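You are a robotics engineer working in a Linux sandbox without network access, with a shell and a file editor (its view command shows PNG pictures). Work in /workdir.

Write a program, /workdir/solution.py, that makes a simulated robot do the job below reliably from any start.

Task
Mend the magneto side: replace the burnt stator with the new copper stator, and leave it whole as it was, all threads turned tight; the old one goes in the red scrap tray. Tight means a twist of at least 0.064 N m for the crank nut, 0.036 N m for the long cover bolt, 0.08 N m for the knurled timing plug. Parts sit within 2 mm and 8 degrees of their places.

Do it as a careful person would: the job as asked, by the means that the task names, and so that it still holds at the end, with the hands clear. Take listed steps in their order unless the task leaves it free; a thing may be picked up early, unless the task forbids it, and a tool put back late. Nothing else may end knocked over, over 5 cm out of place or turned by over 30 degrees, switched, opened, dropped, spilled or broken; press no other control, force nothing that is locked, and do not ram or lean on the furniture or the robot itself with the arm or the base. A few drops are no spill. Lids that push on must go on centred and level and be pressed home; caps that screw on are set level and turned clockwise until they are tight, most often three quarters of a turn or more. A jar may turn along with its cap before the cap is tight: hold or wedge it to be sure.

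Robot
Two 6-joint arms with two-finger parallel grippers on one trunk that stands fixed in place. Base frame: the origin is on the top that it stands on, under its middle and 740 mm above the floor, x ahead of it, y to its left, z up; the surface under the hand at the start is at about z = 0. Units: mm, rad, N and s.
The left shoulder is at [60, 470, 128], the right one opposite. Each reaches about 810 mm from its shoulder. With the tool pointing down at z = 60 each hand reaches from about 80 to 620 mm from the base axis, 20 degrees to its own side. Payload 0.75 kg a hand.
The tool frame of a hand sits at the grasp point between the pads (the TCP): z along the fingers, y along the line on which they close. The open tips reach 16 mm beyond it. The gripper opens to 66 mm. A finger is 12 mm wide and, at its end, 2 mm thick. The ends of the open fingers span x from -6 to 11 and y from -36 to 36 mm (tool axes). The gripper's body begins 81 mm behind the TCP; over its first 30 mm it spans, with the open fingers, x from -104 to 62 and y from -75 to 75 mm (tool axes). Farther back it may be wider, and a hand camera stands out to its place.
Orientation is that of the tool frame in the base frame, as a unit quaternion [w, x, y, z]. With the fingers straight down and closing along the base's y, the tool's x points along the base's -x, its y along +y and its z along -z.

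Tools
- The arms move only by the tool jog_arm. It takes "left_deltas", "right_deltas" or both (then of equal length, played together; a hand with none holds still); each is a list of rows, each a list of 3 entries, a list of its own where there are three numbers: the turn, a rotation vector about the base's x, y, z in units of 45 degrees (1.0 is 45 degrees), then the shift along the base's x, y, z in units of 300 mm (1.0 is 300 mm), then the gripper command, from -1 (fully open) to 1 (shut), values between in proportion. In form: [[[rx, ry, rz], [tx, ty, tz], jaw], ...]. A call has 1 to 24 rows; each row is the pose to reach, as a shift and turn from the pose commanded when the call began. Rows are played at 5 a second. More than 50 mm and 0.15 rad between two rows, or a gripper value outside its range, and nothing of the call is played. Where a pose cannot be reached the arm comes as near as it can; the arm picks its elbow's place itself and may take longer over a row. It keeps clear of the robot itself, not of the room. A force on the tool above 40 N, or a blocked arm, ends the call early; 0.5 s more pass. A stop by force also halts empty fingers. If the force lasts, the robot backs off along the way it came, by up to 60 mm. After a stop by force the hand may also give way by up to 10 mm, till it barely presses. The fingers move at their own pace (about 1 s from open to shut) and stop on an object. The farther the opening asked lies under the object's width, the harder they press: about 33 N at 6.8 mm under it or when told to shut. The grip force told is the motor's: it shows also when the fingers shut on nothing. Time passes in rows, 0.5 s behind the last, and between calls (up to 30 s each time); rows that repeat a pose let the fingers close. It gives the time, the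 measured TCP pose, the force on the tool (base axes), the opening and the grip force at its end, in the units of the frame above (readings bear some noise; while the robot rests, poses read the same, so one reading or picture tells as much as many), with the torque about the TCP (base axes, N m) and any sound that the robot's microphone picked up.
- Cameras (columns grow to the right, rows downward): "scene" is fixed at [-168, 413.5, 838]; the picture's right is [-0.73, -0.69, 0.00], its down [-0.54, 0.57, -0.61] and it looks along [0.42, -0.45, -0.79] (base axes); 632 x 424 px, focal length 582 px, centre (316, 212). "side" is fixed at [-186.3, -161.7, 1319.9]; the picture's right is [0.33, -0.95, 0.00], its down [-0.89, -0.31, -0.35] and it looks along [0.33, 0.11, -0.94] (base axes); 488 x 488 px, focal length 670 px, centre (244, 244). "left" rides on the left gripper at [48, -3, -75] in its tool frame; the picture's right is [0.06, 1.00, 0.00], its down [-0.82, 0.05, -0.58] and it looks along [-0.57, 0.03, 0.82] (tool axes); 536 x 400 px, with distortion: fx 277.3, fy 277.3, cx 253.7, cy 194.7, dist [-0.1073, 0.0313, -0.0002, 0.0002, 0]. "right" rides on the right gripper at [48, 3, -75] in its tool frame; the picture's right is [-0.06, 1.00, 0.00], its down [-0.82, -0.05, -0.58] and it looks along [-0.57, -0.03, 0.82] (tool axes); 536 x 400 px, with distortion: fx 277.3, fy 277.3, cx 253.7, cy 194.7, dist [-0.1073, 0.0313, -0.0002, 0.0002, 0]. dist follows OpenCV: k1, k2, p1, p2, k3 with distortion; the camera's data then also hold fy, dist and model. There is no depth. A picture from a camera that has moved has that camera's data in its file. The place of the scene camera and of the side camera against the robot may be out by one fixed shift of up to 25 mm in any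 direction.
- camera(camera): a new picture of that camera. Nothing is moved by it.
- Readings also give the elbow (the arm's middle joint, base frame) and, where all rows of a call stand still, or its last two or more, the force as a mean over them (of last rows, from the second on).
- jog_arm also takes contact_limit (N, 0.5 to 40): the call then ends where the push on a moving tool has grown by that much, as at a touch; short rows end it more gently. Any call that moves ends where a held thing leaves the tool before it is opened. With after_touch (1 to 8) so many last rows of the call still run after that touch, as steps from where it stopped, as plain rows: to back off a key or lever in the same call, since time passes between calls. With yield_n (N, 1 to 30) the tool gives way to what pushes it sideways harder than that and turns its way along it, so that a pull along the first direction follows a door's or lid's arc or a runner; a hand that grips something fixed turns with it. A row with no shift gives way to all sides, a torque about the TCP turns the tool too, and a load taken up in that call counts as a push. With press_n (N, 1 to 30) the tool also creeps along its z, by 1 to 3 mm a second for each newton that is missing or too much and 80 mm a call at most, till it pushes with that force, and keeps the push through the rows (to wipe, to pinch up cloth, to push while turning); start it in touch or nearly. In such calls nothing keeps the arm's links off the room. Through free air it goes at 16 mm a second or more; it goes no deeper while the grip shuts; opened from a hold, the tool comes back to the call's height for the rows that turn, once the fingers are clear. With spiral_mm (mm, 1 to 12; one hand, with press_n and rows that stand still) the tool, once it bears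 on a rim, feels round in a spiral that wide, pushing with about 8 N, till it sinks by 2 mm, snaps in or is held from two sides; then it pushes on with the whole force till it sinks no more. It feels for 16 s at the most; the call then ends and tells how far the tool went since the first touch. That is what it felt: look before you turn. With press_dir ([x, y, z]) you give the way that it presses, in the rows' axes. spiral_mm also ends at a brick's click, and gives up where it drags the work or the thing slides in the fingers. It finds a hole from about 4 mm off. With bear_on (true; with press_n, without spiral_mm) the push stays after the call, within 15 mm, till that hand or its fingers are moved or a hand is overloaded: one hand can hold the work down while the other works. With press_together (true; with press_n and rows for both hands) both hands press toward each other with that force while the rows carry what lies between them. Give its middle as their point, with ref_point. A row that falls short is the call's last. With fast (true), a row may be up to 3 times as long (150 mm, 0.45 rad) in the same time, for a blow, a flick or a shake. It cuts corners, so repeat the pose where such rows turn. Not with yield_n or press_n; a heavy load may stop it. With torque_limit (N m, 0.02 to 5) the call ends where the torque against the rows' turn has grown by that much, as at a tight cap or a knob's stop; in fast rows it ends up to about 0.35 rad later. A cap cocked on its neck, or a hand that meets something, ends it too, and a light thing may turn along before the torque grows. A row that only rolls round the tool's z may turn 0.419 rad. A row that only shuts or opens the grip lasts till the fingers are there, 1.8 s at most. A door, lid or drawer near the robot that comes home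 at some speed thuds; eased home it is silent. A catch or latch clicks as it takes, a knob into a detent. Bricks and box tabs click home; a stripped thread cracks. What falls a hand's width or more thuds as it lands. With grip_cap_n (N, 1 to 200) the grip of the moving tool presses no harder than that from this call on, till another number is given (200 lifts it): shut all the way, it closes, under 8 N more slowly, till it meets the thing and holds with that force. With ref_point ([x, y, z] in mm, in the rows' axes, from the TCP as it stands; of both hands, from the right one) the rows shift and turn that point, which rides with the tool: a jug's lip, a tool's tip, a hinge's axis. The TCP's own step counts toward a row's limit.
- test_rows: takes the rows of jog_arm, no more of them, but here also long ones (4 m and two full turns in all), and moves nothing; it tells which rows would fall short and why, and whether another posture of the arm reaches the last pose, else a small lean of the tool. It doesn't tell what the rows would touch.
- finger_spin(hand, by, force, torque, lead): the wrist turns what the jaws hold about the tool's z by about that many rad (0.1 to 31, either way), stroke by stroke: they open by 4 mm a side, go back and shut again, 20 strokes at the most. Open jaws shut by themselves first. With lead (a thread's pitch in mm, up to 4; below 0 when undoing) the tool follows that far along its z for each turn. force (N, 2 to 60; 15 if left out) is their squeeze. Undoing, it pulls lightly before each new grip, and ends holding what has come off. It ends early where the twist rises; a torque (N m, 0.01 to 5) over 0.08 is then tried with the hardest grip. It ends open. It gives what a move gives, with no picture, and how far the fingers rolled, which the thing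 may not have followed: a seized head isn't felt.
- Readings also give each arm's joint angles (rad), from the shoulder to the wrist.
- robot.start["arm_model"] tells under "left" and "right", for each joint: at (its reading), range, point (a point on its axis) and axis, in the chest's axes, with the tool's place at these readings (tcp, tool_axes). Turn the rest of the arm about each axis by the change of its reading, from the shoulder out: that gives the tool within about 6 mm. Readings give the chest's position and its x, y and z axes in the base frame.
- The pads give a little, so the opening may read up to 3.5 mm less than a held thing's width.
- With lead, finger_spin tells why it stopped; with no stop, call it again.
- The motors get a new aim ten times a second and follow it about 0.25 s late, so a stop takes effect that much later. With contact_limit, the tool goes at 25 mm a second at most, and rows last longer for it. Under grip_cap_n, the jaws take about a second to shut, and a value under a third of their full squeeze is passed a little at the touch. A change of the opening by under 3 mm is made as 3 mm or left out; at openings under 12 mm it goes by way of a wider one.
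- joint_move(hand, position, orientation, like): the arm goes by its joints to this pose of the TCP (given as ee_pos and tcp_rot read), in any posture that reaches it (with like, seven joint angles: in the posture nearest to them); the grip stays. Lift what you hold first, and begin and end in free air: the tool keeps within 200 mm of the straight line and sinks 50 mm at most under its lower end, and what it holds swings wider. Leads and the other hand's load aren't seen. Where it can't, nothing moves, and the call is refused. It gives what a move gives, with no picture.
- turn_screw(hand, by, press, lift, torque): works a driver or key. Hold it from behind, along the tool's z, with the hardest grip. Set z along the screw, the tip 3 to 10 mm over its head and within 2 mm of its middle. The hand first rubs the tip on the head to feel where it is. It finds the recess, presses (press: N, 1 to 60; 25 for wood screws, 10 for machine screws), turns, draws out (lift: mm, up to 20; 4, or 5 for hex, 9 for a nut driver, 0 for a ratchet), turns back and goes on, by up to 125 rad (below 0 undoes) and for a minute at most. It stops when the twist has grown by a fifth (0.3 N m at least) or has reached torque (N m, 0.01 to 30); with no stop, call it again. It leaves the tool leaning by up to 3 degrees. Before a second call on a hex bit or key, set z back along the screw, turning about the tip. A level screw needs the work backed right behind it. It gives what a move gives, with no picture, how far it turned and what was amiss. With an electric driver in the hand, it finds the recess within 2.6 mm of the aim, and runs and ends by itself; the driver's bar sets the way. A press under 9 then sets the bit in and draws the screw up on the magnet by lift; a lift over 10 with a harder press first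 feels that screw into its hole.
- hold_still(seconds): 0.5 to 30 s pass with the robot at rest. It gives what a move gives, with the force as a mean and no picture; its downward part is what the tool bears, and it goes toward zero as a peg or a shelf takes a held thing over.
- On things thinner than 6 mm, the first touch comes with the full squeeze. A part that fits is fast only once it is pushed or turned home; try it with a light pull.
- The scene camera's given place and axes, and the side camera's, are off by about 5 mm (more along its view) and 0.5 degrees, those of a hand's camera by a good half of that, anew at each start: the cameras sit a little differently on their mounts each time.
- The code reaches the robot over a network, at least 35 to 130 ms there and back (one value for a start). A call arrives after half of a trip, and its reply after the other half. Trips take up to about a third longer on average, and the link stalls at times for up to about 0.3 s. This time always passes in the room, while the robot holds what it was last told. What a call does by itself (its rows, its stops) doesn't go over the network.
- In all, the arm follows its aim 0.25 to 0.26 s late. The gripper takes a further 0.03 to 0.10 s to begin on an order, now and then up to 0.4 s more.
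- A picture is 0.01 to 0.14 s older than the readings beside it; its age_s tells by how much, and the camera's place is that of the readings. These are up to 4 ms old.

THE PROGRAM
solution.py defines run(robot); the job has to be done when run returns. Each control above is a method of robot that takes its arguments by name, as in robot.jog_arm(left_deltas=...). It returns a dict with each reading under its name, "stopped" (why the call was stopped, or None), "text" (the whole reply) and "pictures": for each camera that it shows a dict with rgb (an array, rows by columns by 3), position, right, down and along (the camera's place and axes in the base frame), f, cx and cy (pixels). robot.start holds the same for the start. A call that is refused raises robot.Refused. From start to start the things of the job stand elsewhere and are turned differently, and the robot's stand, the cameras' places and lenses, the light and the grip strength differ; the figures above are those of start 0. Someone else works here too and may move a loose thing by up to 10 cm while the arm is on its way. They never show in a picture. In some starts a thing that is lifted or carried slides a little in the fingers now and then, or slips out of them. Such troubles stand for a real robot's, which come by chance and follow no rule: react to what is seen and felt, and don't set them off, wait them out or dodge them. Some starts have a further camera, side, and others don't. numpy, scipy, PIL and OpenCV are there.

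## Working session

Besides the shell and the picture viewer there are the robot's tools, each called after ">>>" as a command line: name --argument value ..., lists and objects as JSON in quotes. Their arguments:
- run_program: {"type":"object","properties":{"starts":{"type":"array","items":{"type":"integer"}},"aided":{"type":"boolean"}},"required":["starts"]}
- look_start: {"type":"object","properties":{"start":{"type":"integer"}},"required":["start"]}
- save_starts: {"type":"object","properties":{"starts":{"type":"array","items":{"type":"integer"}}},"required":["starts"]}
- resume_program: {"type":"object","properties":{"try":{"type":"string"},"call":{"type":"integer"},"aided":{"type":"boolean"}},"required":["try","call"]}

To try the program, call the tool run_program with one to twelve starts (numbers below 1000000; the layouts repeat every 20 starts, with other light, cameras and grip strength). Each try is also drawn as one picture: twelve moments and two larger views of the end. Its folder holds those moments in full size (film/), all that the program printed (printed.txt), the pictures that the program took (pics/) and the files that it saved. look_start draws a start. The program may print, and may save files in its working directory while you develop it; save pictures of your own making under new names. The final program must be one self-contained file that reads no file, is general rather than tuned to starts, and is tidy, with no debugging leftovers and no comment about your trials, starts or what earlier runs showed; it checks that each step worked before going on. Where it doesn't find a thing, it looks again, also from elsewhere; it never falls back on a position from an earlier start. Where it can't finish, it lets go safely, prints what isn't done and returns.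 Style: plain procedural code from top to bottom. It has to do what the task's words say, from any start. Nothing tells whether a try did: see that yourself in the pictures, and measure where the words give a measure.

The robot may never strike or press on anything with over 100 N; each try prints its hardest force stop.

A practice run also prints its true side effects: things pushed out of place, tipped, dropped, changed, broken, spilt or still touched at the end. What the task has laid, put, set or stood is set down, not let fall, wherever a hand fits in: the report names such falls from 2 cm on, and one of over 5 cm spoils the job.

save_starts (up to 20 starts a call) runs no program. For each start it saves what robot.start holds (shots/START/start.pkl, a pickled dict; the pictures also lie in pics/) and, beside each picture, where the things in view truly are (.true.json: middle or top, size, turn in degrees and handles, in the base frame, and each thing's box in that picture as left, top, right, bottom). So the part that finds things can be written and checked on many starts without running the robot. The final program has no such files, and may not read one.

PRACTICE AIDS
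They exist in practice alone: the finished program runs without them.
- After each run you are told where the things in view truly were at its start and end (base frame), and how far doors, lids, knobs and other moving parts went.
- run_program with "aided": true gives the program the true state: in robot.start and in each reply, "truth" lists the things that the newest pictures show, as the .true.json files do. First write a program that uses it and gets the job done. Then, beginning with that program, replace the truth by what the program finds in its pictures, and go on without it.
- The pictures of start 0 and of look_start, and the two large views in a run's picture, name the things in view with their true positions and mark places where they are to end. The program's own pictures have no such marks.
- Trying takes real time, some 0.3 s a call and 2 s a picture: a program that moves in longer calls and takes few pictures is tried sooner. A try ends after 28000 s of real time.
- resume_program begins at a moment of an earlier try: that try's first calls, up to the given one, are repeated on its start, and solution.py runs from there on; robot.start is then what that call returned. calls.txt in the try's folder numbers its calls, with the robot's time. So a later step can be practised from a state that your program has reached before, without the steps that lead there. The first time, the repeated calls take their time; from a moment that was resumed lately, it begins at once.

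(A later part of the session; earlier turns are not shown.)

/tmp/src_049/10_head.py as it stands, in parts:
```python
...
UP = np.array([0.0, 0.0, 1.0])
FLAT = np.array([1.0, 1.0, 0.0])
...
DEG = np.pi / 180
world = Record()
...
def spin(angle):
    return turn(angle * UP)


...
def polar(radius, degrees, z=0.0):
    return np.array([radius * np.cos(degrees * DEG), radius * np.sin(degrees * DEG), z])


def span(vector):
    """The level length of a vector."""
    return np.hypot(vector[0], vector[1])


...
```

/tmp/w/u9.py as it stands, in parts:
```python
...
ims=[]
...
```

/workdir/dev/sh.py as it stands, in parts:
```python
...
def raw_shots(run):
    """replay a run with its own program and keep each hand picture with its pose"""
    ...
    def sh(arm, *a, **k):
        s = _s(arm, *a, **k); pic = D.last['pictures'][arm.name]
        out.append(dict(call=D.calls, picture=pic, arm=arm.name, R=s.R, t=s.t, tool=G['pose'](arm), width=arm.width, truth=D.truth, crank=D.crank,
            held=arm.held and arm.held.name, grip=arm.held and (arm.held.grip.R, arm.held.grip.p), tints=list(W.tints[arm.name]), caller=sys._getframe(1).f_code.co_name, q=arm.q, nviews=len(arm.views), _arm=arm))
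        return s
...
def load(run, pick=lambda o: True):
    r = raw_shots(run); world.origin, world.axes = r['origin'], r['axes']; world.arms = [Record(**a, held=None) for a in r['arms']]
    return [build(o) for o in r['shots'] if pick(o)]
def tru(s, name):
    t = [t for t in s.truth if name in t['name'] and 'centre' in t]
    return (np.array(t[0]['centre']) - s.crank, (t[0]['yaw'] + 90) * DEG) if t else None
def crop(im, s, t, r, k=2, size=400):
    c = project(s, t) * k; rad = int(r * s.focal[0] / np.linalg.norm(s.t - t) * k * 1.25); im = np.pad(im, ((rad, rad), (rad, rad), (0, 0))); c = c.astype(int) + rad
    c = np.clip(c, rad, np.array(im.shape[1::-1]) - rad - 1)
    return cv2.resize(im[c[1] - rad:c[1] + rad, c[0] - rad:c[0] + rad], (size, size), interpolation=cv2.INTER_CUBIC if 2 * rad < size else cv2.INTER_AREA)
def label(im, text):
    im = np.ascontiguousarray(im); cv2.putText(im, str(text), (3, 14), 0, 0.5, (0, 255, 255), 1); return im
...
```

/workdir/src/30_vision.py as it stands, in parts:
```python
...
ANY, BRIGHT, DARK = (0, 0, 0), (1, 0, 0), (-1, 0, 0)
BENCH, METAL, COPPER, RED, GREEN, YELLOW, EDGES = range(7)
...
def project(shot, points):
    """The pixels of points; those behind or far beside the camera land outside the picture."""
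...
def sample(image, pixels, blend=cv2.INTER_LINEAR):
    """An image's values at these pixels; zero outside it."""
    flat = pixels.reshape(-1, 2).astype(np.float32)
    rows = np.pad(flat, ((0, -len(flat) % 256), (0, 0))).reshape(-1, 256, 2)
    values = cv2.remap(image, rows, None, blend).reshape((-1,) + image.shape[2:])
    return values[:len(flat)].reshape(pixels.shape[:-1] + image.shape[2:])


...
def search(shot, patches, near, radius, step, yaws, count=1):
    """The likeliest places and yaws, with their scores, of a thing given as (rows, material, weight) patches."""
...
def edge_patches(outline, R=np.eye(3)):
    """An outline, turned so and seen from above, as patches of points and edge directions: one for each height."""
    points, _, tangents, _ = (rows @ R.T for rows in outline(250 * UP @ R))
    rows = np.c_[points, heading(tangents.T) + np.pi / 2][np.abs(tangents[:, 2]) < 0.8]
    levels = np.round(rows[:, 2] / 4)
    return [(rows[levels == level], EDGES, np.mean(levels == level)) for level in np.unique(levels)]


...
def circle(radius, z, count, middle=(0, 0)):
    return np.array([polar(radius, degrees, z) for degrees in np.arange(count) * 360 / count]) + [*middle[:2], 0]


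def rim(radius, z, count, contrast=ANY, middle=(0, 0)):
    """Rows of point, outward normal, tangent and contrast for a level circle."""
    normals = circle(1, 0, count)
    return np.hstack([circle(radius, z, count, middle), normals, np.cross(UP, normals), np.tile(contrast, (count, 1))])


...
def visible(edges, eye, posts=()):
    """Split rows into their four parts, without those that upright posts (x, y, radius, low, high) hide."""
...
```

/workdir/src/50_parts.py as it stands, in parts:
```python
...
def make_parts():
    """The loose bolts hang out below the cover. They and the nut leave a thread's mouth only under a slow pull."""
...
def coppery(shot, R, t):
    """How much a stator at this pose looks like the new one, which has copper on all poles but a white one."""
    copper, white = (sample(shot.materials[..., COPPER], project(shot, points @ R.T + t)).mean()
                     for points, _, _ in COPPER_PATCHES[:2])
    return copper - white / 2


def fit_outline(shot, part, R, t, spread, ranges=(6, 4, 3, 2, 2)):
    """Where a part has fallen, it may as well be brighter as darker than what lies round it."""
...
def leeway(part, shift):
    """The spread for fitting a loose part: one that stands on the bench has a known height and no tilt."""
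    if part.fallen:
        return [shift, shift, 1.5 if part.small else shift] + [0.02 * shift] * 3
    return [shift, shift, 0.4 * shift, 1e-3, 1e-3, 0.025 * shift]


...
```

>>> run_program --starts '[1006,402,403,404,405,409,410,411,412,414,415,418]' --aided true

```text
start 1006: the program ran to its end; ended at 1689 s after 1025 calls; force stops 0; side effects: none; picture: runs/056_start1006/film.png
truly, at the start (base frame, mm): small sprocket middle [270.0, -172.0, 69.0], turned -90.0 degrees; domed magneto cover middle [244.0, -31.0, 94.0], turned -90.0 degrees; neutral switch middle [200.0, -165.0, 64.0], turned -90.0 degrees; copper stator middle [34.0, -192.0, 8.0], turned -62.0 degrees; sprocket collar middle [270.0, -172.0, 81.0], turned -90.0 degrees; long cover bolt middle [316.0, -78.0, 88.0], turned -90.0 degrees; long cover bolt middle [242.0, 40.0, 88.0], turned -90.0 degrees; long cover bolt middle [177.0, -82.0, 88.0], turned -90.0 degrees; knurled timing plug middle [245.0, -40.0, 130.0], turned -90.0 degrees; mag scrap top [177.0, 214.0, 4.0], turned -87.0 degrees; leaflet middle [492.0, -195.0, 133.0], turned -93.0 degrees; red scrap tray middle [177.0, 214.0, 11.0], turned -87.0 degrees
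truly, at the end (base frame, mm): small sprocket middle [270.0, -172.0, 69.0], turned -90.0 degrees; domed magneto cover middle [244.0, -31.0, 94.0], turned -90.0 degrees; neutral switch middle [200.0, -165.0, 64.0], turned -90.0 degrees; copper stator middle [245.0, -40.0, 66.0], turned -90.0 degrees; sprocket collar middle [270.0, -172.0, 81.0], turned -90.0 degrees; long cover bolt middle [316.0, -78.0, 88.0], turned 54.0 degrees; long cover bolt middle [242.0, 40.0, 88.0], turned 77.0 degrees; long cover bolt middle [177.0, -82.0, 88.0], turned 74.0 degrees; knurled timing plug middle [245.0, -40.0, 130.0], turned -90.0 degrees; burnt stator middle [181.0, 212.0, 12.0], turned -89.0 degrees; mag scrap top [177.0, 214.0, 4.0], turned -87.0 degrees; leaflet middle [492.0, -195.0, 133.0], turned -93.0 degrees; red scrap tray middle [177.0, 214.0, 11.0], turned -87.0 degrees
The stator is replaced and the engine is whole again.

start 402: the program ran to its end; ended at 1584 s after 967 calls; force stops 0; side effects: none; picture: runs/056_start402/film.png
truly, at the start (base frame, mm): small sprocket middle [220.0, -122.0, 69.0], turned -90.0 degrees; domed magneto cover middle [194.0, 19.0, 94.0], turned -90.0 degrees; neutral switch middle [150.0, -115.0, 64.0], turned -90.0 degrees; copper stator middle [107.0, -226.0, 8.0], turned 70.0 degrees; sprocket collar middle [220.0, -122.0, 81.0], turned -90.0 degrees; long cover bolt middle [266.0, -27.0, 88.0], turned -90.0 degrees; long cover bolt middle [192.0, 90.0, 88.0], turned -90.0 degrees; long cover bolt middle [127.0, -32.0, 88.0], turned -90.0 degrees; knurled timing plug middle [195.0, 10.0, 130.0], turned -90.0 degrees; mag scrap top [226.0, 229.0, 4.0], turned -86.0 degrees; red scrap tray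 middle [226.0, 229.0, 11.0], turned -86.0 degrees; leaflet middle [446.0, -118.0, 133.0], turned -87.0 degrees
truly, at the end (base frame, mm): small sprocket middle [220.0, -122.0, 69.0], turned -90.0 degrees; domed magneto cover middle [194.0, 18.0, 94.0], turned -90.0 degrees; neutral switch middle [150.0, -115.0, 64.0], turned -90.0 degrees; copper stator middle [195.0, 10.0, 66.0], turned -90.0 degrees; sprocket collar middle [220.0, -122.0, 81.0], turned -90.0 degrees; long cover bolt middle [266.0, -27.0, 88.0], turned 94.0 degrees; long cover bolt middle [192.0, 90.0, 88.0], turned 99.0 degrees; long cover bolt middle [127.0, -32.0, 88.0], turned -26.0 degrees; knurled timing plug middle [195.0, 10.0, 130.0], turned -90.0 degrees; burnt stator middle [228.0, 227.0, 12.0], turned -90.0 degrees; mag scrap top [226.0, 229.0, 4.0], turned -86.0 degrees; red scrap tray middle [226.0, 229.0, 11.0], turned -86.0 degrees
The stator is replaced and the engine is whole again.

start 403: the program ran to its end; ended at 1456 s after 864 calls; force stops 0; side effects: none; picture: runs/056_start403/film.png
truly, at the start (base frame, mm): small sprocket middle [270.0, -172.0, 69.0], turned -90.0 degrees; domed magneto cover middle [244.0, -31.0, 94.0], turned -90.0 degrees; neutral switch middle [200.0, -165.0, 64.0], turned -90.0 degrees; copper stator middle [112.0, -219.0, 8.0], turned -3.0 degrees; sprocket collar middle [270.0, -172.0, 81.0], turned -90.0 degrees; long cover bolt middle [316.0, -77.0, 88.0], turned -90.0 degrees; long cover bolt middle [242.0, 40.0, 88.0], turned -90.0 degrees; long cover bolt middle [177.0, -82.0, 88.0], turned -90.0 degrees; knurled timing plug middle [245.0, -40.0, 130.0], turned -90.0 degrees; mag scrap top [278.0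, 171.0, 4.0], turned -60.0 degrees; red scrap tray middle [278.0, 171.0, 11.0], turned -60.0 degrees; leaflet middle [545.0, -41.0, 133.0], turned -84.0 degrees
truly, at the end (base frame, mm): small sprocket middle [270.0, -172.0, 69.0], turned -90.0 degrees; domed magneto cover middle [244.0, -32.0, 94.0], turned -90.0 degrees; neutral switch middle [200.0, -165.0, 64.0], turned -90.0 degrees; copper stator middle [245.0, -40.0, 66.0], turned -90.0 degrees; sprocket collar middle [270.0, -172.0, 81.0], turned -90.0 degrees; long cover bolt middle [316.0, -77.0, 88.0], turned 85.0 degrees; long cover bolt middle [242.0, 40.0, 88.0], turned 78.0 degrees; long cover bolt middle [177.0, -82.0, 88.0], turned 83.0 degrees; knurled timing plug middle [245.0, -41.0, 130.0], turned -90.0 degrees; burnt stator middle [281.0, 171.0, 12.0], turned -89.0 degrees; mag scrap top [278.0, 171.0, 4.0], turned -60.0 degrees; red scrap tray middle [278.0, 171.0, 11.0], turned -60.0 degrees
The stator is replaced and the engine is whole again.

start 404: the program ran to its end; ended at 1548 s after 906 calls; force stops 0; side effects: none; picture: runs/056_start404/film.png
truly, at the start (base frame, mm): small sprocket middle [220.0, -72.0, 69.0], turned -90.0 degrees; domed magneto cover middle [194.0, 69.0, 94.0], turned -90.0 degrees; neutral switch middle [150.0, -65.0, 64.0], turned -90.0 degrees; copper stator middle [178.0, -201.0, 8.0], turned 177.0 degrees; sprocket collar middle [220.0, -72.0, 81.0], turned -90.0 degrees; long cover bolt middle [266.0, 22.0, 88.0], turned -90.0 degrees; long cover bolt middle [192.0, 140.0, 88.0], turned -90.0 degrees; long cover bolt middle [127.0, 18.0, 88.0], turned -90.0 degrees; knurled timing plug middle [195.0, 60.0,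 130.0], turned -90.0 degrees; mag scrap top [188.0, 295.0, 4.0], turned -95.0 degrees; leaflet middle [489.0, 122.0, 133.0], turned -86.0 degrees; red scrap tray middle [188.0, 295.0, 11.0], turned -95.0 degrees
truly, at the end (base frame, mm): small sprocket middle [220.0, -72.0, 69.0], turned -90.0 degrees; domed magneto cover middle [194.0, 69.0, 94.0], turned -90.0 degrees; neutral switch middle [150.0, -65.0, 64.0], turned -90.0 degrees; copper stator middle [195.0, 60.0, 66.0], turned -90.0 degrees; sprocket collar middle [220.0, -72.0, 81.0], turned -90.0 degrees; long cover bolt middle [266.0, 22.0, 88.0], turned 81.0 degrees; long cover bolt middle [192.0, 140.0, 88.0], turned 80.0 degrees; long cover bolt middle [127.0, 18.0, 88.0], turned -75.0 degrees; knurled timing plug middle [195.0, 60.0, 130.0], turned -90.0 degrees; burnt stator middle [195.0, 292.0, 12.0], turned -85.0 degrees; mag scrap top [188.0, 295.0, 4.0], turned -95.0 degrees; red scrap tray middle [188.0, 295.0, 11.0], turned -95.0 degrees
The stator is replaced and the engine is whole again.

start 405: the program ran to its end; ended at 1431 s after 837 calls; force stops 0; side effects: none; picture: runs/056_start405/film.png
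truly, at the start (base frame, mm): small sprocket middle [270.0, -72.0, 69.0], turned -90.0 degrees; domed magneto cover middle [244.0, 69.0, 94.0], turned -90.0 degrees; neutral switch middle [200.0, -65.0, 64.0], turned -90.0 degrees; copper stator middle [102.0, -146.0, 8.0], turned 169.0 degrees; sprocket collar middle [270.0, -72.0, 81.0], turned -90.0 degrees; long cover bolt middle [316.0, 22.0, 88.0], turned -90.0 degrees; long cover bolt middle [242.0, 140.0, 88.0], turned -90.0 degrees; long cover bolt middle [177.0, 18.0, 88.0], turned -90.0 degrees; knurled timing plug middle [245.0, 60.0, 130.0], turned -90.0 degrees; mag scrap top [214.0, 325.0, 4.0], turned -75.0 degrees; leaflet middle [459.0, 62.0, 133.0], turned -93.0 degrees; red scrap tray middle [214.0, 325.0, 11.0], turned -75.0 degrees
truly, at the end (base frame, mm): small sprocket middle [270.0, -72.0, 69.0], turned -90.0 degrees; domed magneto cover middle [244.0, 69.0, 94.0], turned -90.0 degrees; neutral switch middle [200.0, -65.0, 64.0], turned -90.0 degrees; copper stator middle [245.0, 60.0, 66.0], turned -91.0 degrees; sprocket collar middle [270.0, -72.0, 81.0], turned -90.0 degrees; long cover bolt middle [316.0, 22.0, 88.0], turned 81.0 degrees; long cover bolt middle [242.0, 140.0, 88.0], turned 66.0 degrees; long cover bolt middle [177.0, 18.0, 88.0], turned 56.0 degrees; knurled timing plug middle [244.0, 61.0, 130.0], turned -90.0 degrees; burnt stator middle [217.0, 328.0, 12.0], turned -88.0 degrees; mag scrap top [214.0, 325.0, 4.0], turned -75.0 degrees; red scrap tray middle [214.0, 325.0, 11.0], turned -75.0 degrees
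The stator is replaced and the engine is whole again.

start 409: the program ran to its end; ended at 1543 s after 924 calls; force stops 0; side effects: none; picture: runs/056_start409/film.png
truly, at the start (base frame, mm): small sprocket middle [220.0, -72.0, 69.0], turned -90.0 degrees; domed magneto cover middle [194.0, 69.0, 94.0], turned -90.0 degrees; neutral switch middle [150.0, -65.0, 64.0], turned -90.0 degrees; copper stator middle [34.0, -246.0, 8.0], turned -89.0 degrees; sprocket collar middle [220.0, -72.0, 81.0], turned -90.0 degrees; long cover bolt middle [266.0, 22.0, 88.0], turned -90.0 degrees; long cover bolt middle [192.0, 140.0, 88.0], turned -90.0 degrees; long cover bolt middle [127.0, 18.0, 88.0], turned -90.0 degrees; knurled timing plug middle [195.0, 60.0, 130.0], turned -90.0 degrees; mag scrap top [151.0, 307.0, 4.0], turned -79.0 degrees; red scrap tray middle [151.0, 307.0, 11.0], turned -79.0 degrees; leaflet middle [463.0, 25.0, 133.0], turned -83.0 degrees
truly, at the end (base frame, mm): small sprocket middle [220.0, -72.0, 69.0], turned -90.0 degrees; domed magneto cover middle [194.0, 69.0, 94.0], turned -90.0 degrees; neutral switch middle [150.0, -65.0, 64.0], turned -90.0 degrees; copper stator middle [195.0, 60.0, 66.0], turned -90.0 degrees; sprocket collar middle [220.0, -72.0, 81.0], turned -90.0 degrees; long cover bolt middle [266.0, 22.0, 88.0], turned 101.0 degrees; long cover bolt middle [192.0, 140.0, 88.0], turned 80.0 degrees; long cover bolt middle [127.0, 18.0, 88.0], turned 49.0 degrees; knurled timing plug middle [195.0, 60.0, 130.0], turned -90.0 degrees; burnt stator middle [149.0, 304.0, 12.0], turned 149.0 degrees; mag scrap top [151.0, 307.0, 4.0], turned -79.0 degrees; red scrap tray middle [151.0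, 307.0, 11.0], turned -79.0 degrees
Trying again, because the burnt stator left the fingers.
The stator is replaced and the engine is whole again.

start 410: the program ran to its end; ended at 1572 s after 909 calls; force stops 0; side effects: none; picture: runs/056_start410/film.png
truly, at the start (base frame, mm): small sprocket middle [270.0, -172.0, 69.0], turned -90.0 degrees; domed magneto cover middle [244.0, -31.0, 94.0], turned -90.0 degrees; neutral switch middle [200.0, -165.0, 64.0], turned -90.0 degrees; copper stator middle [198.0, -254.0, 9.0], turned 174.0 degrees; sprocket collar middle [270.0, -172.0, 81.0], turned -90.0 degrees; long cover bolt middle [316.0, -77.0, 88.0], turned -90.0 degrees; long cover bolt middle [242.0, 40.0, 88.0], turned -90.0 degrees; long cover bolt middle [177.0, -82.0, 88.0], turned -90.0 degrees; knurled timing plug middle [245.0, -40.0, 130.0], turned -90.0 degrees; mag scrap top [165.0, 220.0, 4.0], turned -85.0 degrees; leaflet middle [501.0, -140.0, 133.0], turned -102.0 degrees; red scrap tray middle [165.0, 220.0, 11.0], turned -85.0 degrees
truly, at the end (base frame, mm): small sprocket middle [270.0, -172.0, 69.0], turned -90.0 degrees; domed magneto cover middle [244.0, -32.0, 94.0], turned -90.0 degrees; neutral switch middle [200.0, -165.0, 64.0], turned -90.0 degrees; copper stator middle [245.0, -40.0, 66.0], turned -90.0 degrees; sprocket collar middle [270.0, -172.0, 81.0], turned -90.0 degrees; long cover bolt middle [316.0, -77.0, 88.0], turned 63.0 degrees; long cover bolt middle [242.0, 40.0, 88.0], turned -31.0 degrees; long cover bolt middle [177.0, -82.0, 88.0], turned 102.0 degrees; knurled timing plug middle [245.0, -41.0, 130.0], turned -90.0 degrees; burnt stator middle [158.0, 218.0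, 12.0], turned -90.0 degrees; mag scrap top [165.0, 220.0, 4.0], turned -85.0 degrees; red scrap tray middle [165.0, 220.0, 11.0], turned -85.0 degrees
The stator is replaced and the engine is whole again.

start 411: the program ran to its end; ended at 1810 s after 1104 calls; force stops 0; side effects: none; picture: runs/056_start411/film.png
truly, at the start (base frame, mm): small sprocket middle [220.0, -122.0, 69.0], turned -90.0 degrees; domed magneto cover middle [194.0, 19.0, 94.0], turned -90.0 degrees; neutral switch middle [150.0, -115.0, 64.0], turned -90.0 degrees; copper stator middle [113.0, -267.0, 8.0], turned -42.0 degrees; sprocket collar middle [220.0, -122.0, 81.0], turned -90.0 degrees; long cover bolt middle [266.0, -28.0, 88.0], turned -90.0 degrees; long cover bolt middle [192.0, 90.0, 88.0], turned -90.0 degrees; long cover bolt middle [127.0, -32.0, 88.0], turned -90.0 degrees; knurled timing plug middle [195.0, 10.0, 130.0], turned -90.0 degrees; mag scrap top [116.0, 236.0, 4.0], turned -104.0 degrees; leaflet middle [449.0, 65.0, 133.0], turned -86.0 degrees; red scrap tray middle [116.0, 236.0, 11.0], turned -104.0 degrees
truly, at the end (base frame, mm): small sprocket middle [220.0, -122.0, 69.0], turned -90.0 degrees; domed magneto cover middle [194.0, 19.0, 94.0], turned -90.0 degrees; neutral switch middle [150.0, -115.0, 64.0], turned -90.0 degrees; copper stator middle [195.0, 10.0, 66.0], turned -90.0 degrees; sprocket collar middle [220.0, -122.0, 81.0], turned -90.0 degrees; long cover bolt middle [266.0, -28.0, 88.0], turned -79.0 degrees; long cover bolt middle [192.0, 90.0, 88.0], turned 102.0 degrees; long cover bolt middle [127.0, -32.0, 88.0], turned 22.0 degrees; knurled timing plug middle [195.0, 10.0, 130.0],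 turned -88.0 degrees; burnt stator middle [116.0, 231.0, 12.0], turned -90.0 degrees; mag scrap top [116.0, 236.0, 4.0], turned -104.0 degrees; red scrap tray middle [116.0, 236.0, 11.0], turned -104.0 degrees
Trying again, because the cover does not go into its place as it is held.
The stator is replaced and the engine is whole again.

start 412: the program ran to its end; ended at 1696 s after 965 calls; force stops 1, the hardest at 42 N; side effects: none; picture: runs/056_start412/film.png
truly, at the start (base frame, mm): small sprocket middle [270.0, -172.0, 69.0], turned -90.0 degrees; domed magneto cover middle [244.0, -31.0, 94.0], turned -90.0 degrees; neutral switch middle [200.0, -165.0, 64.0], turned -90.0 degrees; copper stator middle [77.0, -273.0, 8.0], turned -135.0 degrees; sprocket collar middle [270.0, -172.0, 81.0], turned -90.0 degrees; long cover bolt middle [316.0, -78.0, 88.0], turned -90.0 degrees; long cover bolt middle [242.0, 40.0, 88.0], turned -90.0 degrees; long cover bolt middle [177.0, -82.0, 88.0], turned -90.0 degrees; knurled timing plug middle [245.0, -40.0, 130.0], turned -90.0 degrees; mag scrap top [218.0, 167.0, 4.0], turned -70.0 degrees; red scrap tray middle [218.0, 167.0, 11.0], turned -70.0 degrees; leaflet middle [543.0, -57.0, 133.0], turned -95.0 degrees
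truly, at the end (base frame, mm): small sprocket middle [270.0, -172.0, 69.0], turned -90.0 degrees; domed magneto cover middle [244.0, -32.0, 94.0], turned -90.0 degrees; neutral switch middle [200.0, -165.0, 64.0], turned -90.0 degrees; copper stator middle [245.0, -40.0, 66.0], turned -90.0 degrees; sprocket collar middle [270.0, -172.0, 81.0], turned -90.0 degrees; long cover bolt middle [316.0, -78.0, 88.0], turned 85.0 degrees; long cover bolt middle [242.0, 40.0, 88.0], turned 23.0 degrees; long cover bolt middle [177.0, -82.0, 88.0], turned 101.0 degrees; knurled timing plug middle [245.0, -41.0, 130.0], turned -90.0 degrees; burnt stator middle [212.0, 165.0, 12.0], turned -90.0 degrees; mag scrap top [218.0, 167.0, 4.0], turned -71.0 degrees; red scrap tray middle [218.0, 167.0, 11.0], turned -71.0 degrees
The stator is replaced and the engine is whole again.

start 414: the program ran to its end; ended at 1660 s after 968 calls; force stops 0; side effects: none; picture: runs/056_start414/film.png
truly, at the start (base frame, mm): small sprocket middle [270.0, -72.0, 69.0], turned -90.0 degrees; domed magneto cover middle [244.0, 69.0, 94.0], turned -90.0 degrees; neutral switch middle [200.0, -65.0, 64.0], turned -90.0 degrees; copper stator middle [122.0, -193.0, 8.0], turned -21.0 degrees; sprocket collar middle [270.0, -72.0, 81.0], turned -90.0 degrees; long cover bolt middle [316.0, 23.0, 88.0], turned -90.0 degrees; long cover bolt middle [242.0, 140.0, 88.0], turned -90.0 degrees; long cover bolt middle [177.0, 18.0, 88.0], turned -90.0 degrees; knurled timing plug middle [245.0, 60.0, 130.0], turned -90.0 degrees; mag scrap top [189.0, 297.0, 4.0], turned -72.0 degrees; leaflet middle [494.0, 51.0, 133.0], turned -94.0 degrees; red scrap tray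 middle [189.0, 297.0, 11.0], turned -72.0 degrees
truly, at the end (base frame, mm): small sprocket middle [270.0, -72.0, 69.0], turned -90.0 degrees; domed magneto cover middle [244.0, 69.0, 94.0], turned -90.0 degrees; neutral switch middle [200.0, -65.0, 64.0], turned -90.0 degrees; copper stator middle [245.0, 60.0, 66.0], turned -90.0 degrees; sprocket collar middle [270.0, -72.0, 81.0], turned -90.0 degrees; long cover bolt middle [316.0, 23.0, 88.0], turned 165.0 degrees; long cover bolt middle [242.0, 140.0, 88.0], turned 78.0 degrees; long cover bolt middle [177.0, 18.0, 88.0], turned 175.0 degrees; knurled timing plug middle [245.0, 61.0, 130.0], turned -90.0 degrees; burnt stator middle [188.0, 297.0, 12.0], turned -90.0 degrees; mag scrap top [189.0, 297.0, 4.0], turned -72.0 degrees; red scrap tray middle [189.0, 297.0, 11.0], turned -72.0 degrees
The stator is replaced and the engine is whole again.

start 415: the program ran to its end; ended at 1723 s after 1029 calls; force stops 0; side effects: none; picture: runs/056_start415/film.png
truly, at the start (base frame, mm): small sprocket middle [220.0, -72.0, 69.0], turned -90.0 degrees; domed magneto cover middle [194.0, 69.0, 94.0], turned -90.0 degrees; neutral switch middle [150.0, -65.0, 64.0], turned -90.0 degrees; copper stator middle [99.0, -218.0, 8.0], turned 17.0 degrees; sprocket collar middle [220.0, -72.0, 81.0], turned -90.0 degrees; long cover bolt middle [266.0, 22.0, 88.0], turned -90.0 degrees; long cover bolt middle [192.0, 140.0, 88.0], turned -90.0 degrees; long cover bolt middle [127.0, 18.0, 88.0], turned -90.0 degrees; knurled timing plug middle [195.0, 60.0, 130.0], turned -90.0 degrees; mag scrap top [223.0, 324.0, 4.0], turned -96.0 degrees; leaflet middle [402.0, 12.0, 133.0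], turned -86.0 degrees; red scrap tray middle [223.0, 324.0, 11.0], turned -96.0 degrees
truly, at the end (base frame, mm): small sprocket middle [220.0, -72.0, 69.0], turned -90.0 degrees; domed magneto cover middle [194.0, 68.0, 94.0], turned -90.0 degrees; neutral switch middle [150.0, -65.0, 64.0], turned -90.0 degrees; copper stator middle [195.0, 60.0, 66.0], turned -90.0 degrees; sprocket collar middle [220.0, -72.0, 81.0], turned -90.0 degrees; long cover bolt middle [266.0, 22.0, 88.0], turned 94.0 degrees; long cover bolt middle [192.0, 140.0, 88.0], turned 77.0 degrees; long cover bolt middle [127.0, 18.0, 88.0], turned -129.0 degrees; knurled timing plug middle [195.0, 60.0, 130.0], turned -90.0 degrees; burnt stator middle [227.0, 322.0, 12.0], turned -90.0 degrees; mag scrap top [223.0, 324.0, 4.0], turned -96.0 degrees; red scrap tray middle [223.0, 324.0, 11.0], turned -96.0 degrees
The stator is replaced and the engine is whole again.

start 418: the program ran to its end; ended at 1549 s after 925 calls; force stops 0; side effects: none; picture: runs/056_start418/film.png
truly, at the start (base frame, mm): small sprocket middle [220.0, -122.0, 69.0], turned -90.0 degrees; domed magneto cover middle [194.0, 19.0, 94.0], turned -90.0 degrees; neutral switch middle [150.0, -115.0, 64.0], turned -90.0 degrees; copper stator middle [83.0, -246.0, 8.0], turned -126.0 degrees; sprocket collar middle [220.0, -122.0, 81.0], turned -90.0 degrees; long cover bolt middle [266.0, -28.0, 88.0], turned -90.0 degrees; long cover bolt middle [192.0, 90.0, 88.0], turned -90.0 degrees; long cover bolt middle [127.0, -32.0, 88.0], turned -90.0 degrees; knurled timing plug middle [195.0, 10.0, 130.0], turned -90.0 degrees; mag scrap top [161.0, 240.0, 4.0], turned -109.0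 degrees; leaflet middle [483.0, 63.0, 133.0], turned -98.0 degrees; red scrap tray middle [161.0, 240.0, 11.0], turned -109.0 degrees
truly, at the end (base frame, mm): small sprocket middle [220.0, -122.0, 69.0], turned -90.0 degrees; domed magneto cover middle [194.0, 19.0, 94.0], turned -90.0 degrees; neutral switch middle [150.0, -115.0, 64.0], turned -90.0 degrees; copper stator middle [195.0, 10.0, 66.0], turned -90.0 degrees; sprocket collar middle [220.0, -122.0, 81.0], turned -90.0 degrees; long cover bolt middle [266.0, -28.0, 88.0], turned -140.0 degrees; long cover bolt middle [192.0, 90.0, 88.0], turned 72.0 degrees; long cover bolt middle [127.0, -32.0, 88.0], turned -31.0 degrees; knurled timing plug middle [194.0, 11.0, 130.0], turned -90.0 degrees; burnt stator middle [161.0, 239.0, 12.0], turned -90.0 degrees; mag scrap top [161.0, 240.0, 4.0], turned -109.0 degrees; red scrap tray middle [161.0, 240.0, 11.0], turned -109.0 degrees
The stator is replaced and the engine is whole again.
```

```bash
cd /workdir; grep -n "LOST\|STOP\|MISS\|STUCK\|REFUSED\|out of reach" runs/056_*/log.txt | cut -c1-220; grep -B9 -A12 "STOP" runs/056_start412/log.txt | cut -c1-200; echo; grep -B16 -A18 "LOST" runs/056_start411/log.txt | cut -c1-200
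```

```text
runs/056_start1006/log.txt:129:[812 1326] MISS cover bolt 12.2 [ -3.19  83.73 132.49] [ -2.86  81.95 135.35]
runs/056_start402/log.txt:113:[638 1010] MISS crank nut 19.6 [  0.45   2.35 121.59] [  0.15   1.99 122.7 ]
runs/056_start404/log.txt:34:[329 593] STOP stopped in row 7 (left hand): the held thing left the tool; the commanded pose is now the measured one
runs/056_start405/log.txt:119:[603 1008] MISS crank nut 19.6 [ -0.21   1.78 114.44] [  0.06   2.   115.5 ]
runs/056_start409/log.txt:54:[438 756] LOST the burnt stator left the fingers [  0.11  -5.19 110.55] T[0, 0, 67] y-1 t0
runs/056_start411/log.txt:114:[655 1072] MISS crank nut 19.8 [ -1.22  -0.95 116.35] [ -1.41  -1.42 117.47]
runs/056_start411/log.txt:138:[746 1216] LOST the cover does not go into its place as it is held [ 164.43 -479.5   115.11] T[161, -471, 34] y0 t0
runs/056_start412/log.txt:64:[454 820] STOP stopped in row 3 (right hand): the force on the tool passed its limit at 42 N (the readings are from after the
runs/056_start412/log.txt:147:[942 1668] MISS timing plug 41.2 [  1.2    1.61 142.74] [  0.84   1.81 145.  ]
[428 777] down burnt stator 1.1 T[-32, 204, 12] y0 t0
[433 782]  guess burnt stator [-31.96 205.6    4.91] 0.2 t 0 0.79 0.78 168 True
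[433 782] == fit the copper stator
[441 798] sight right 13 149 1.0 [ 0.41 -0.39 -0.05] [ 0.04 -0.06 -0.02]
[446 807]  guess copper stator [-168.35 -233.29    0.25] 15.1 t 0 0.76 0.76 165 True
[446 807] found copper stator [-168.35 -233.29    0.25] 15.1 t 0 T[-168, -233, 8] y-45 t0
[446 807]  grip [ 0.02 -0.08 -1.  ] -165 0.0
[450 816]  again [ 1.06 -0.06 -0.2 ] 15.4 t 0 0.73 0.73
[453 818]  again [ 0.51 -0.02 -0.05] 15.3 t 0 0.72 0.7
[454 820] STOP stopped in row 3 (right hand): the force on the tool passed its limit at 42 N (the readings are from after the
[462 832]  guess copper stator [-168.36 -233.71   -0.42] -44.6 t 0 0.75 0.75 161 True
[462 832] found copper stator [-168.36 -233.71   -0.42] -44.6 t 0 T[-168, -233, 8] y-45 t0
[462 832]  grip [-0. -0. -1.] 135 0.0
[465 837]  again [1.28 0.04 0.77] -44.9 t 0 0.83 0.83
[468 840]  again [ 0.48  0.16 -0.15] -44.8 t 0 0.72 0.71
[480 862] shut copper stator 56.4 [-166.16 -229.69   21.81] T[-167, -233, 8] y-45 t0
[481 862]  hold copper stator [-0.4  -0.25  0.58] [0.   0.02 0.28] 0.62 0.55 T[-167, -233, 8] y-45 t0
[485 869]  hold copper stator [ 0.27 -0.02 -0.26] [0.09 1.1  0.25] 0.53 0.46 T[0, 0, 126] y0 t1
[490 876]  over copper stator [-2.83  2.38 98.68] T[0, 0, 85] y0 t0
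[496 883]  rests copper stator 0.7 [-2.47  2.59 81.1 ] T[0, 0, 67] y0 t0
[497 885]  press 8 [-2.41  2.45 81.08] [1.7, 3.8, 14.9] T[0, 0, 67] y0 t0
[498 887]  press 12 [-2.2   2.41 80.99] [2.1, 6.3, 23.1] T[0, 0, 67] y0 t0

[695 1137]  twist 0.21 0.18 16.0 -87.61
[696 1138] tight crank nut left -0.3 T[0, 0, 103] y-134 t0
[699 1142] == refit the cover
[703 1148]  guess cover [ 163.99 -479.63    0.49] -0.3 t 0 0.98 0.95 80 True
[703 1148] found cover [ 163.99 -479.63    0.49] -0.3 t 0 T[163, -472, 34] y0 t0
[703 1148]  grip [-0.  0. -1.] 75 0.0
[706 1152]  again [ 0.35 -0.16  0.03] -0.4 t 0 0.97 0.73
[709 1155]  again [-0.09 -0.15 -0.19] -0.4 t 0 0.89 0.61
[718 1167] shut cover 27.8 [ 166.13 -480.65   85.1 ] T[163, -472, 34] y0 t0
[719 1167]  hold cover [ 0.29  0.03 -0.23] [-0.    0.02  0.  ] 0.88 0.44 T[163, -472, 34] y0 t0
[723 1175]  hold cover [-0.05  0.05  0.01] [-0.04  0.04 -0.2 ] 0.79 0.39 T[-1, 10, 164] y0 t0
[728 1182]  over cover [  1.8   -0.12 157.31] T[-1, 9, 106] y0 t0
[729 1183]  rests cover 4.8 [  3.67   0.27 149.55] T[0, 11, 99] y-4 t4
[732 1191]  hold cover [ 2.91  0.24 -1.11] [-0.06  2.09  3.5 ] 0.63 0.32 T[-1, 10, 120] y-4 t3
[736 1201] lifted cover [  2.9   -0.02 217.34] T[-1, 11, 167] y-4 t3
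[743 1212] down cover 0.9 T[161, -471, 34] y0 t0
[746 1216] LOST the cover does not go into its place as it is held [ 164.43 -479.5   115.11] T[161, -471, 34] y0 t0
[752 1222]  guess cover [ 162.12 -479.84    0.68] -0.3 t 0 0.95 0.93 78 True
[752 1222] found cover [ 162.12 -479.84    0.68] -0.3 t 0 T[161, -471, 34] y0 t0
[752 1222]  grip [-0.  0. -1.] 75 0.0
[755 1225]  again [-0.16  0.09 -0.28] -0.3 t 0 0.95 0.71
[758 1228]  again [-0.16 -0.1   0.09] -0.4 t 0 0.91 0.6
[761 1232] shut cover 28.0 [ 163.66 -480.44   86.17] T[161, -472, 34] y0 t0
[762 1232]  hold cover [-0.38  0.17  0.49] [-0.   -0.04 -0.1 ] 0.81 0.42 T[161, -472, 34] y0 t0
[766 1239]  hold cover [-0.52 -0.21  0.19] [-0.05 -0.36  0.1 ] 0.89 0.46 T[-4, 11, 164] y0 t0
[773 1249]  over cover [  1.37  -0.5  159.8 ] T[-1, 8, 108] y0 t1
[774 1250]  rests cover -0.0 [  1.51  -0.54 145.62] T[-1, 9, 94] y0 t0
[779 1255]  lies cover [ 0.12 -0.29 -0.08] [-0.05 -0.15 -0.3 ] 0.94 0.69 T[-1, 9, 94] y0 t0
[779 1255] == tighten the cover bolts
[783 1264] sight left 8 134 0.85 [-0.06  0.32  0.48] [-0.32  0.03 -0.21]
[868 1420]  twist 0.1 0.07 9.0 109.32
[869 1421]  twist 0.18 0.13 9.0 109.19
[870 1422] tight cover bolt left 0.3 T[71, -38, 94] y15 t0 T[-3, 80, 88] y-168 t0 T[-68, -42, 94] y119 t0
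[877 1435] sight right 15 129 0.91 [ 0.1  -0.25 -0.18] [-0.1  -0.08  0.04]
[1007 1647]  twist 0.12 0.04 9.2 71.38
```

```bash
cd /workdir; sed -i 's/    world.tints = {o\[.arm.\]: list(o\[.tints.\])}/    world.tints = {o["arm"]: list(o["tints"])}; world.gains = {o["arm"]: o.get("gains", np.ones(3, np.float32))}/; s/tints=list(W.tints\[arm.name\]), /tints=list(W.tints[arm.name]), gains=getattr(W, "gains", {}).get(arm.name, np.ones(3, np.float32)), /' dev/sh.py; cat > /tmp/w/a.py <<'E'
exec(open('/workdir/dev/sh.py').read())
S=load('056_start412',lambda o:444<o['call']<470); world.parts=P=make_parts(); ims=[]; ims2=[]
t=np.array([-168.35,-233.29,0.25])
for s in S:
    ims.append(label(crop(cv2.resize(s.rgb[...,::-1],None,fx=2,fy=2,interpolation=cv2.INTER_CUBIC),s,t,50,size=300),s.call))
    ims2.append(crop(cv2.resize(np.uint8(np.dstack([s.materials[...,COPPER]]*3)*255),None,fx=2,fy=2),s,t,50,size=300))
    print(s.call,[(d,round(float(coppery(s,spin(d*DEG),t)),2),fit_outline(s,P.copper,spin(d*DEG),t,leeway(P.copper,5),(3,2)).count) for d in range(-45,300,60)])
cv2.imwrite('/tmp/w/c.png',np.vstack([np.hstack(ims),np.hstack(ims2)]))
E
python /tmp/w/a.py
```

```text
The stator is replaced and the engine is whole again.
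446 [(-45, 0.86, 166), (15, 0.42, 169), (75, 0.16, 166), (135, 0.16, 167), (195, 0.37, 166), (255, 0.18, 168)]
450 [(-45, 0.78, 164), (15, 0.71, 162), (75, 0.08, 165), (135, 0.08, 162), (195, 0.22, 163), (255, 0.08, 162)]
453 [(-45, 0.74, 83), (15, 0.74, 85), (75, 0.04, 85), (135, 0.04, 74), (195, 0.26, 84), (255, 0.04, 90)]
462 [(-45, 0.89, 159), (15, 0.24, 161), (75, 0.2, 159), (135, 0.19, 161), (195, 0.51, 160), (255, 0.19, 161)]
465 [(-45, 0.84, 176), (15, 0.29, 177), (75, 0.18, 178), (135, 0.14, 178), (195, 0.5, 180), (255, 0.14, 176)]
468 [(-45, 0.72, 69), (15, 0.62, 68), (75, 0.07, 71), (135, 0.02, 66), (195, 0.16, 69), (255, 0.2, 62)]
```

View /tmp/w/c.png

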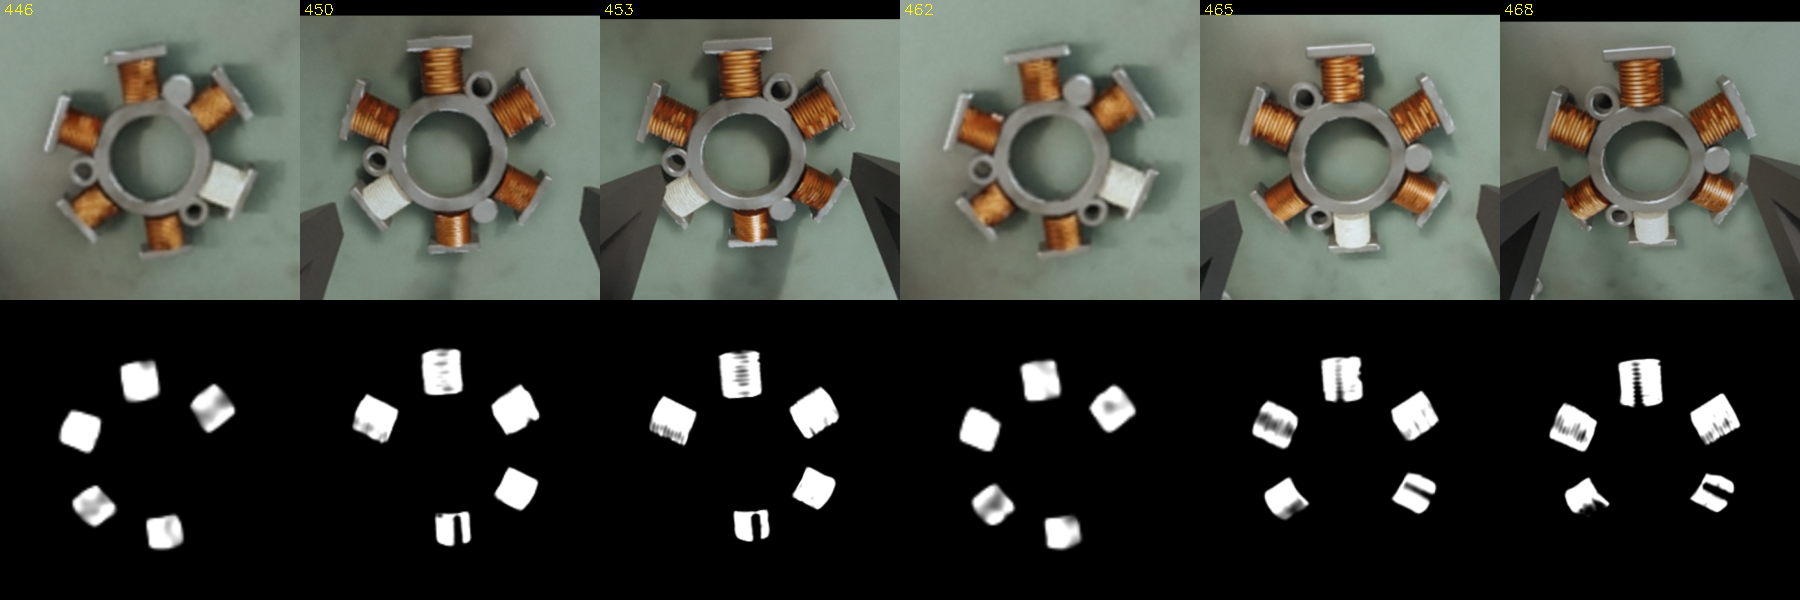

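```bash
cd /workdir; cat > /tmp/w/cache.py <<'E'
exec(open('/workdir/dev/sh.py').read())
for r in sys.argv[1:]:
    try: raw_shots(r)
    except Exception as e: print(r,repr(e))
E
ls /tmp/shots | tr '\n' ' '; A=$(ls runs | grep "^056_"); time (python /tmp/w/cache.py $(echo "$A" | head -6) >/dev/null & python /tmp/w/cache.py $(echo "$A" | tail -6) > /dev/null; wait); ls /tmp/shots | wc -l
```

```text
034_start16.pkl 034_start2.pkl 034_start3.pkl 035_start100.pkl 035_start101.pkl 035_start104.pkl 035_start106.pkl 035_start107.pkl 035_start111.pkl 036_start109.pkl 036_start114.pkl 036_start117.pkl 036_start120.pkl 037_start101.pkl 037_start104.pkl 037_start106.pkl 037_start113.pkl 037_start114.pkl 037_start117.pkl 037_start118.pkl 038_start104.pkl 038_start117.pkl 039_start211.pkl 040_start200.pkl 040_start202.pkl 040_start203.pkl 040_start205.pkl 040_start207.pkl 040_start210.pkl 040_start212.pkl 040_start215.pkl 040_start216.pkl 040_start219.pkl 041_start200.pkl 041_start203.pkl 047_start317.pkl 056_start412.pkl 48
real	2m47.974s
user	5m18.444s
sys	0m2.260s
```

```bash
cd /workdir; cat > /tmp/w/a.py <<'E'
exec(open('/workdir/dev/sh.py').read())
def wide(degrees): return np.array([spin(b*DEG)@[r,y,z] for r in (27,30,33) for y,z in ((-5,11),(-2.5,12.5),(0,13),(2.5,12.5),(5,11)) for b in degrees])
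A,B=wide((30,150,210,270,330)),wide((90,))
def cop(s,R,t):
    c,w=(sample(s.materials[...,COPPER],project(s,p@R.T+t)).mean() for p in (A,B)); return c-w/2
def lugs(eye): return visible([rim(4.68,12.1,16,ANY,polar(26.11,d)) for d in (60,180,300)],eye)
LP=np.vstack([circle(3.8,12.1,8,polar(26.11,d)) for d in (60,180,300)])
out=[]
for f in sorted(glob.glob('/tmp/shots/0[35]*.pkl')):
    run=os.path.basename(f)[:-4]
    if run[:3] not in ('056','035','036'): continue
    try: S=load(run,lambda o:not o.get('survey') and not o['held'] and o['caller'] in ('look_at','deliver') and o['truth'])
    except Exception as e: print(run,e); continue
    world.parts=P=make_parts()
    for s in S:
        for name,part in (('copper',P.copper),('burnt',P.burnt)):
            T=tru(s,name)
            if not T or T[0][2]>20 or span(T[0]-s.t)>150: continue
            t=T[0]*FLAT+(4*UP if name=='burnt' else 0); fo=fit_outline(s,part,spin(T[1]),t,leeway(part,5))
            if fo.whole<0.55: continue
            Rs=[fo.R@spin(d*DEG) for d in range(0,360,60)]
            c=[cop(s,R,fo.t) for R in Rs]; c0=[coppery(s,R,fo.t) for R in Rs]
            e=[search(s,edge_patches(lugs,R),fo.t,1,0.7,[0])[0].score for R in Rs[:2]]
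            m=[sample(s.materials[...,METAL],project(s,LP@R.T+fo.t)).mean() for R in Rs[:2]]
            n=[fit_outline(s,part,R,fo.t,leeway(part,5),(3,2)).count for R in Rs[:2]]
            out.append((name,c[0],max(c[1:]),c[0]-max(c[1:]),c0[0]-max(c0[1:]),e[0],e[0]-e[1],m[0]-m[1],n[0]-n[1]))
for name in ('copper','burnt'):
    a=np.array([o[1:] for o in out if o[0]==name]); print(name,len(a))
    for i,k in enumerate('cop other margin oldmargin edge edgemargin metal count'.split()): print('  ',k,np.round(np.percentile(a[:,i],[0,5,50,100]),2))
E
python /tmp/w/a.py
```

```text
copper 29
   cop [0.84 0.87 0.96 0.99]
   other [0.3  0.3  0.32 0.61]
   margin [0.23 0.52 0.64 0.69]
   oldmargin [0.33 0.35 0.62 0.7 ]
   edge [0.47 0.5  0.59 0.67]
   edgemargin [0.25 0.27 0.38 0.52]
   metal [0.28 0.34 0.65 0.94]
   count [-3.  -2.6  3.  17. ]
burnt 12
   cop [0. 0. 0. 0.]
   other [0. 0. 0. 0.]
   margin [0. 0. 0. 0.]
   oldmargin [0. 0. 0. 0.]
   edge [0.51 0.51 0.69 0.75]
   edgemargin [0.4  0.42 0.51 0.7 ]
   metal [0.49 0.5  0.67 0.88]
   count [-4.  -2.9  1.5 10. ]
```

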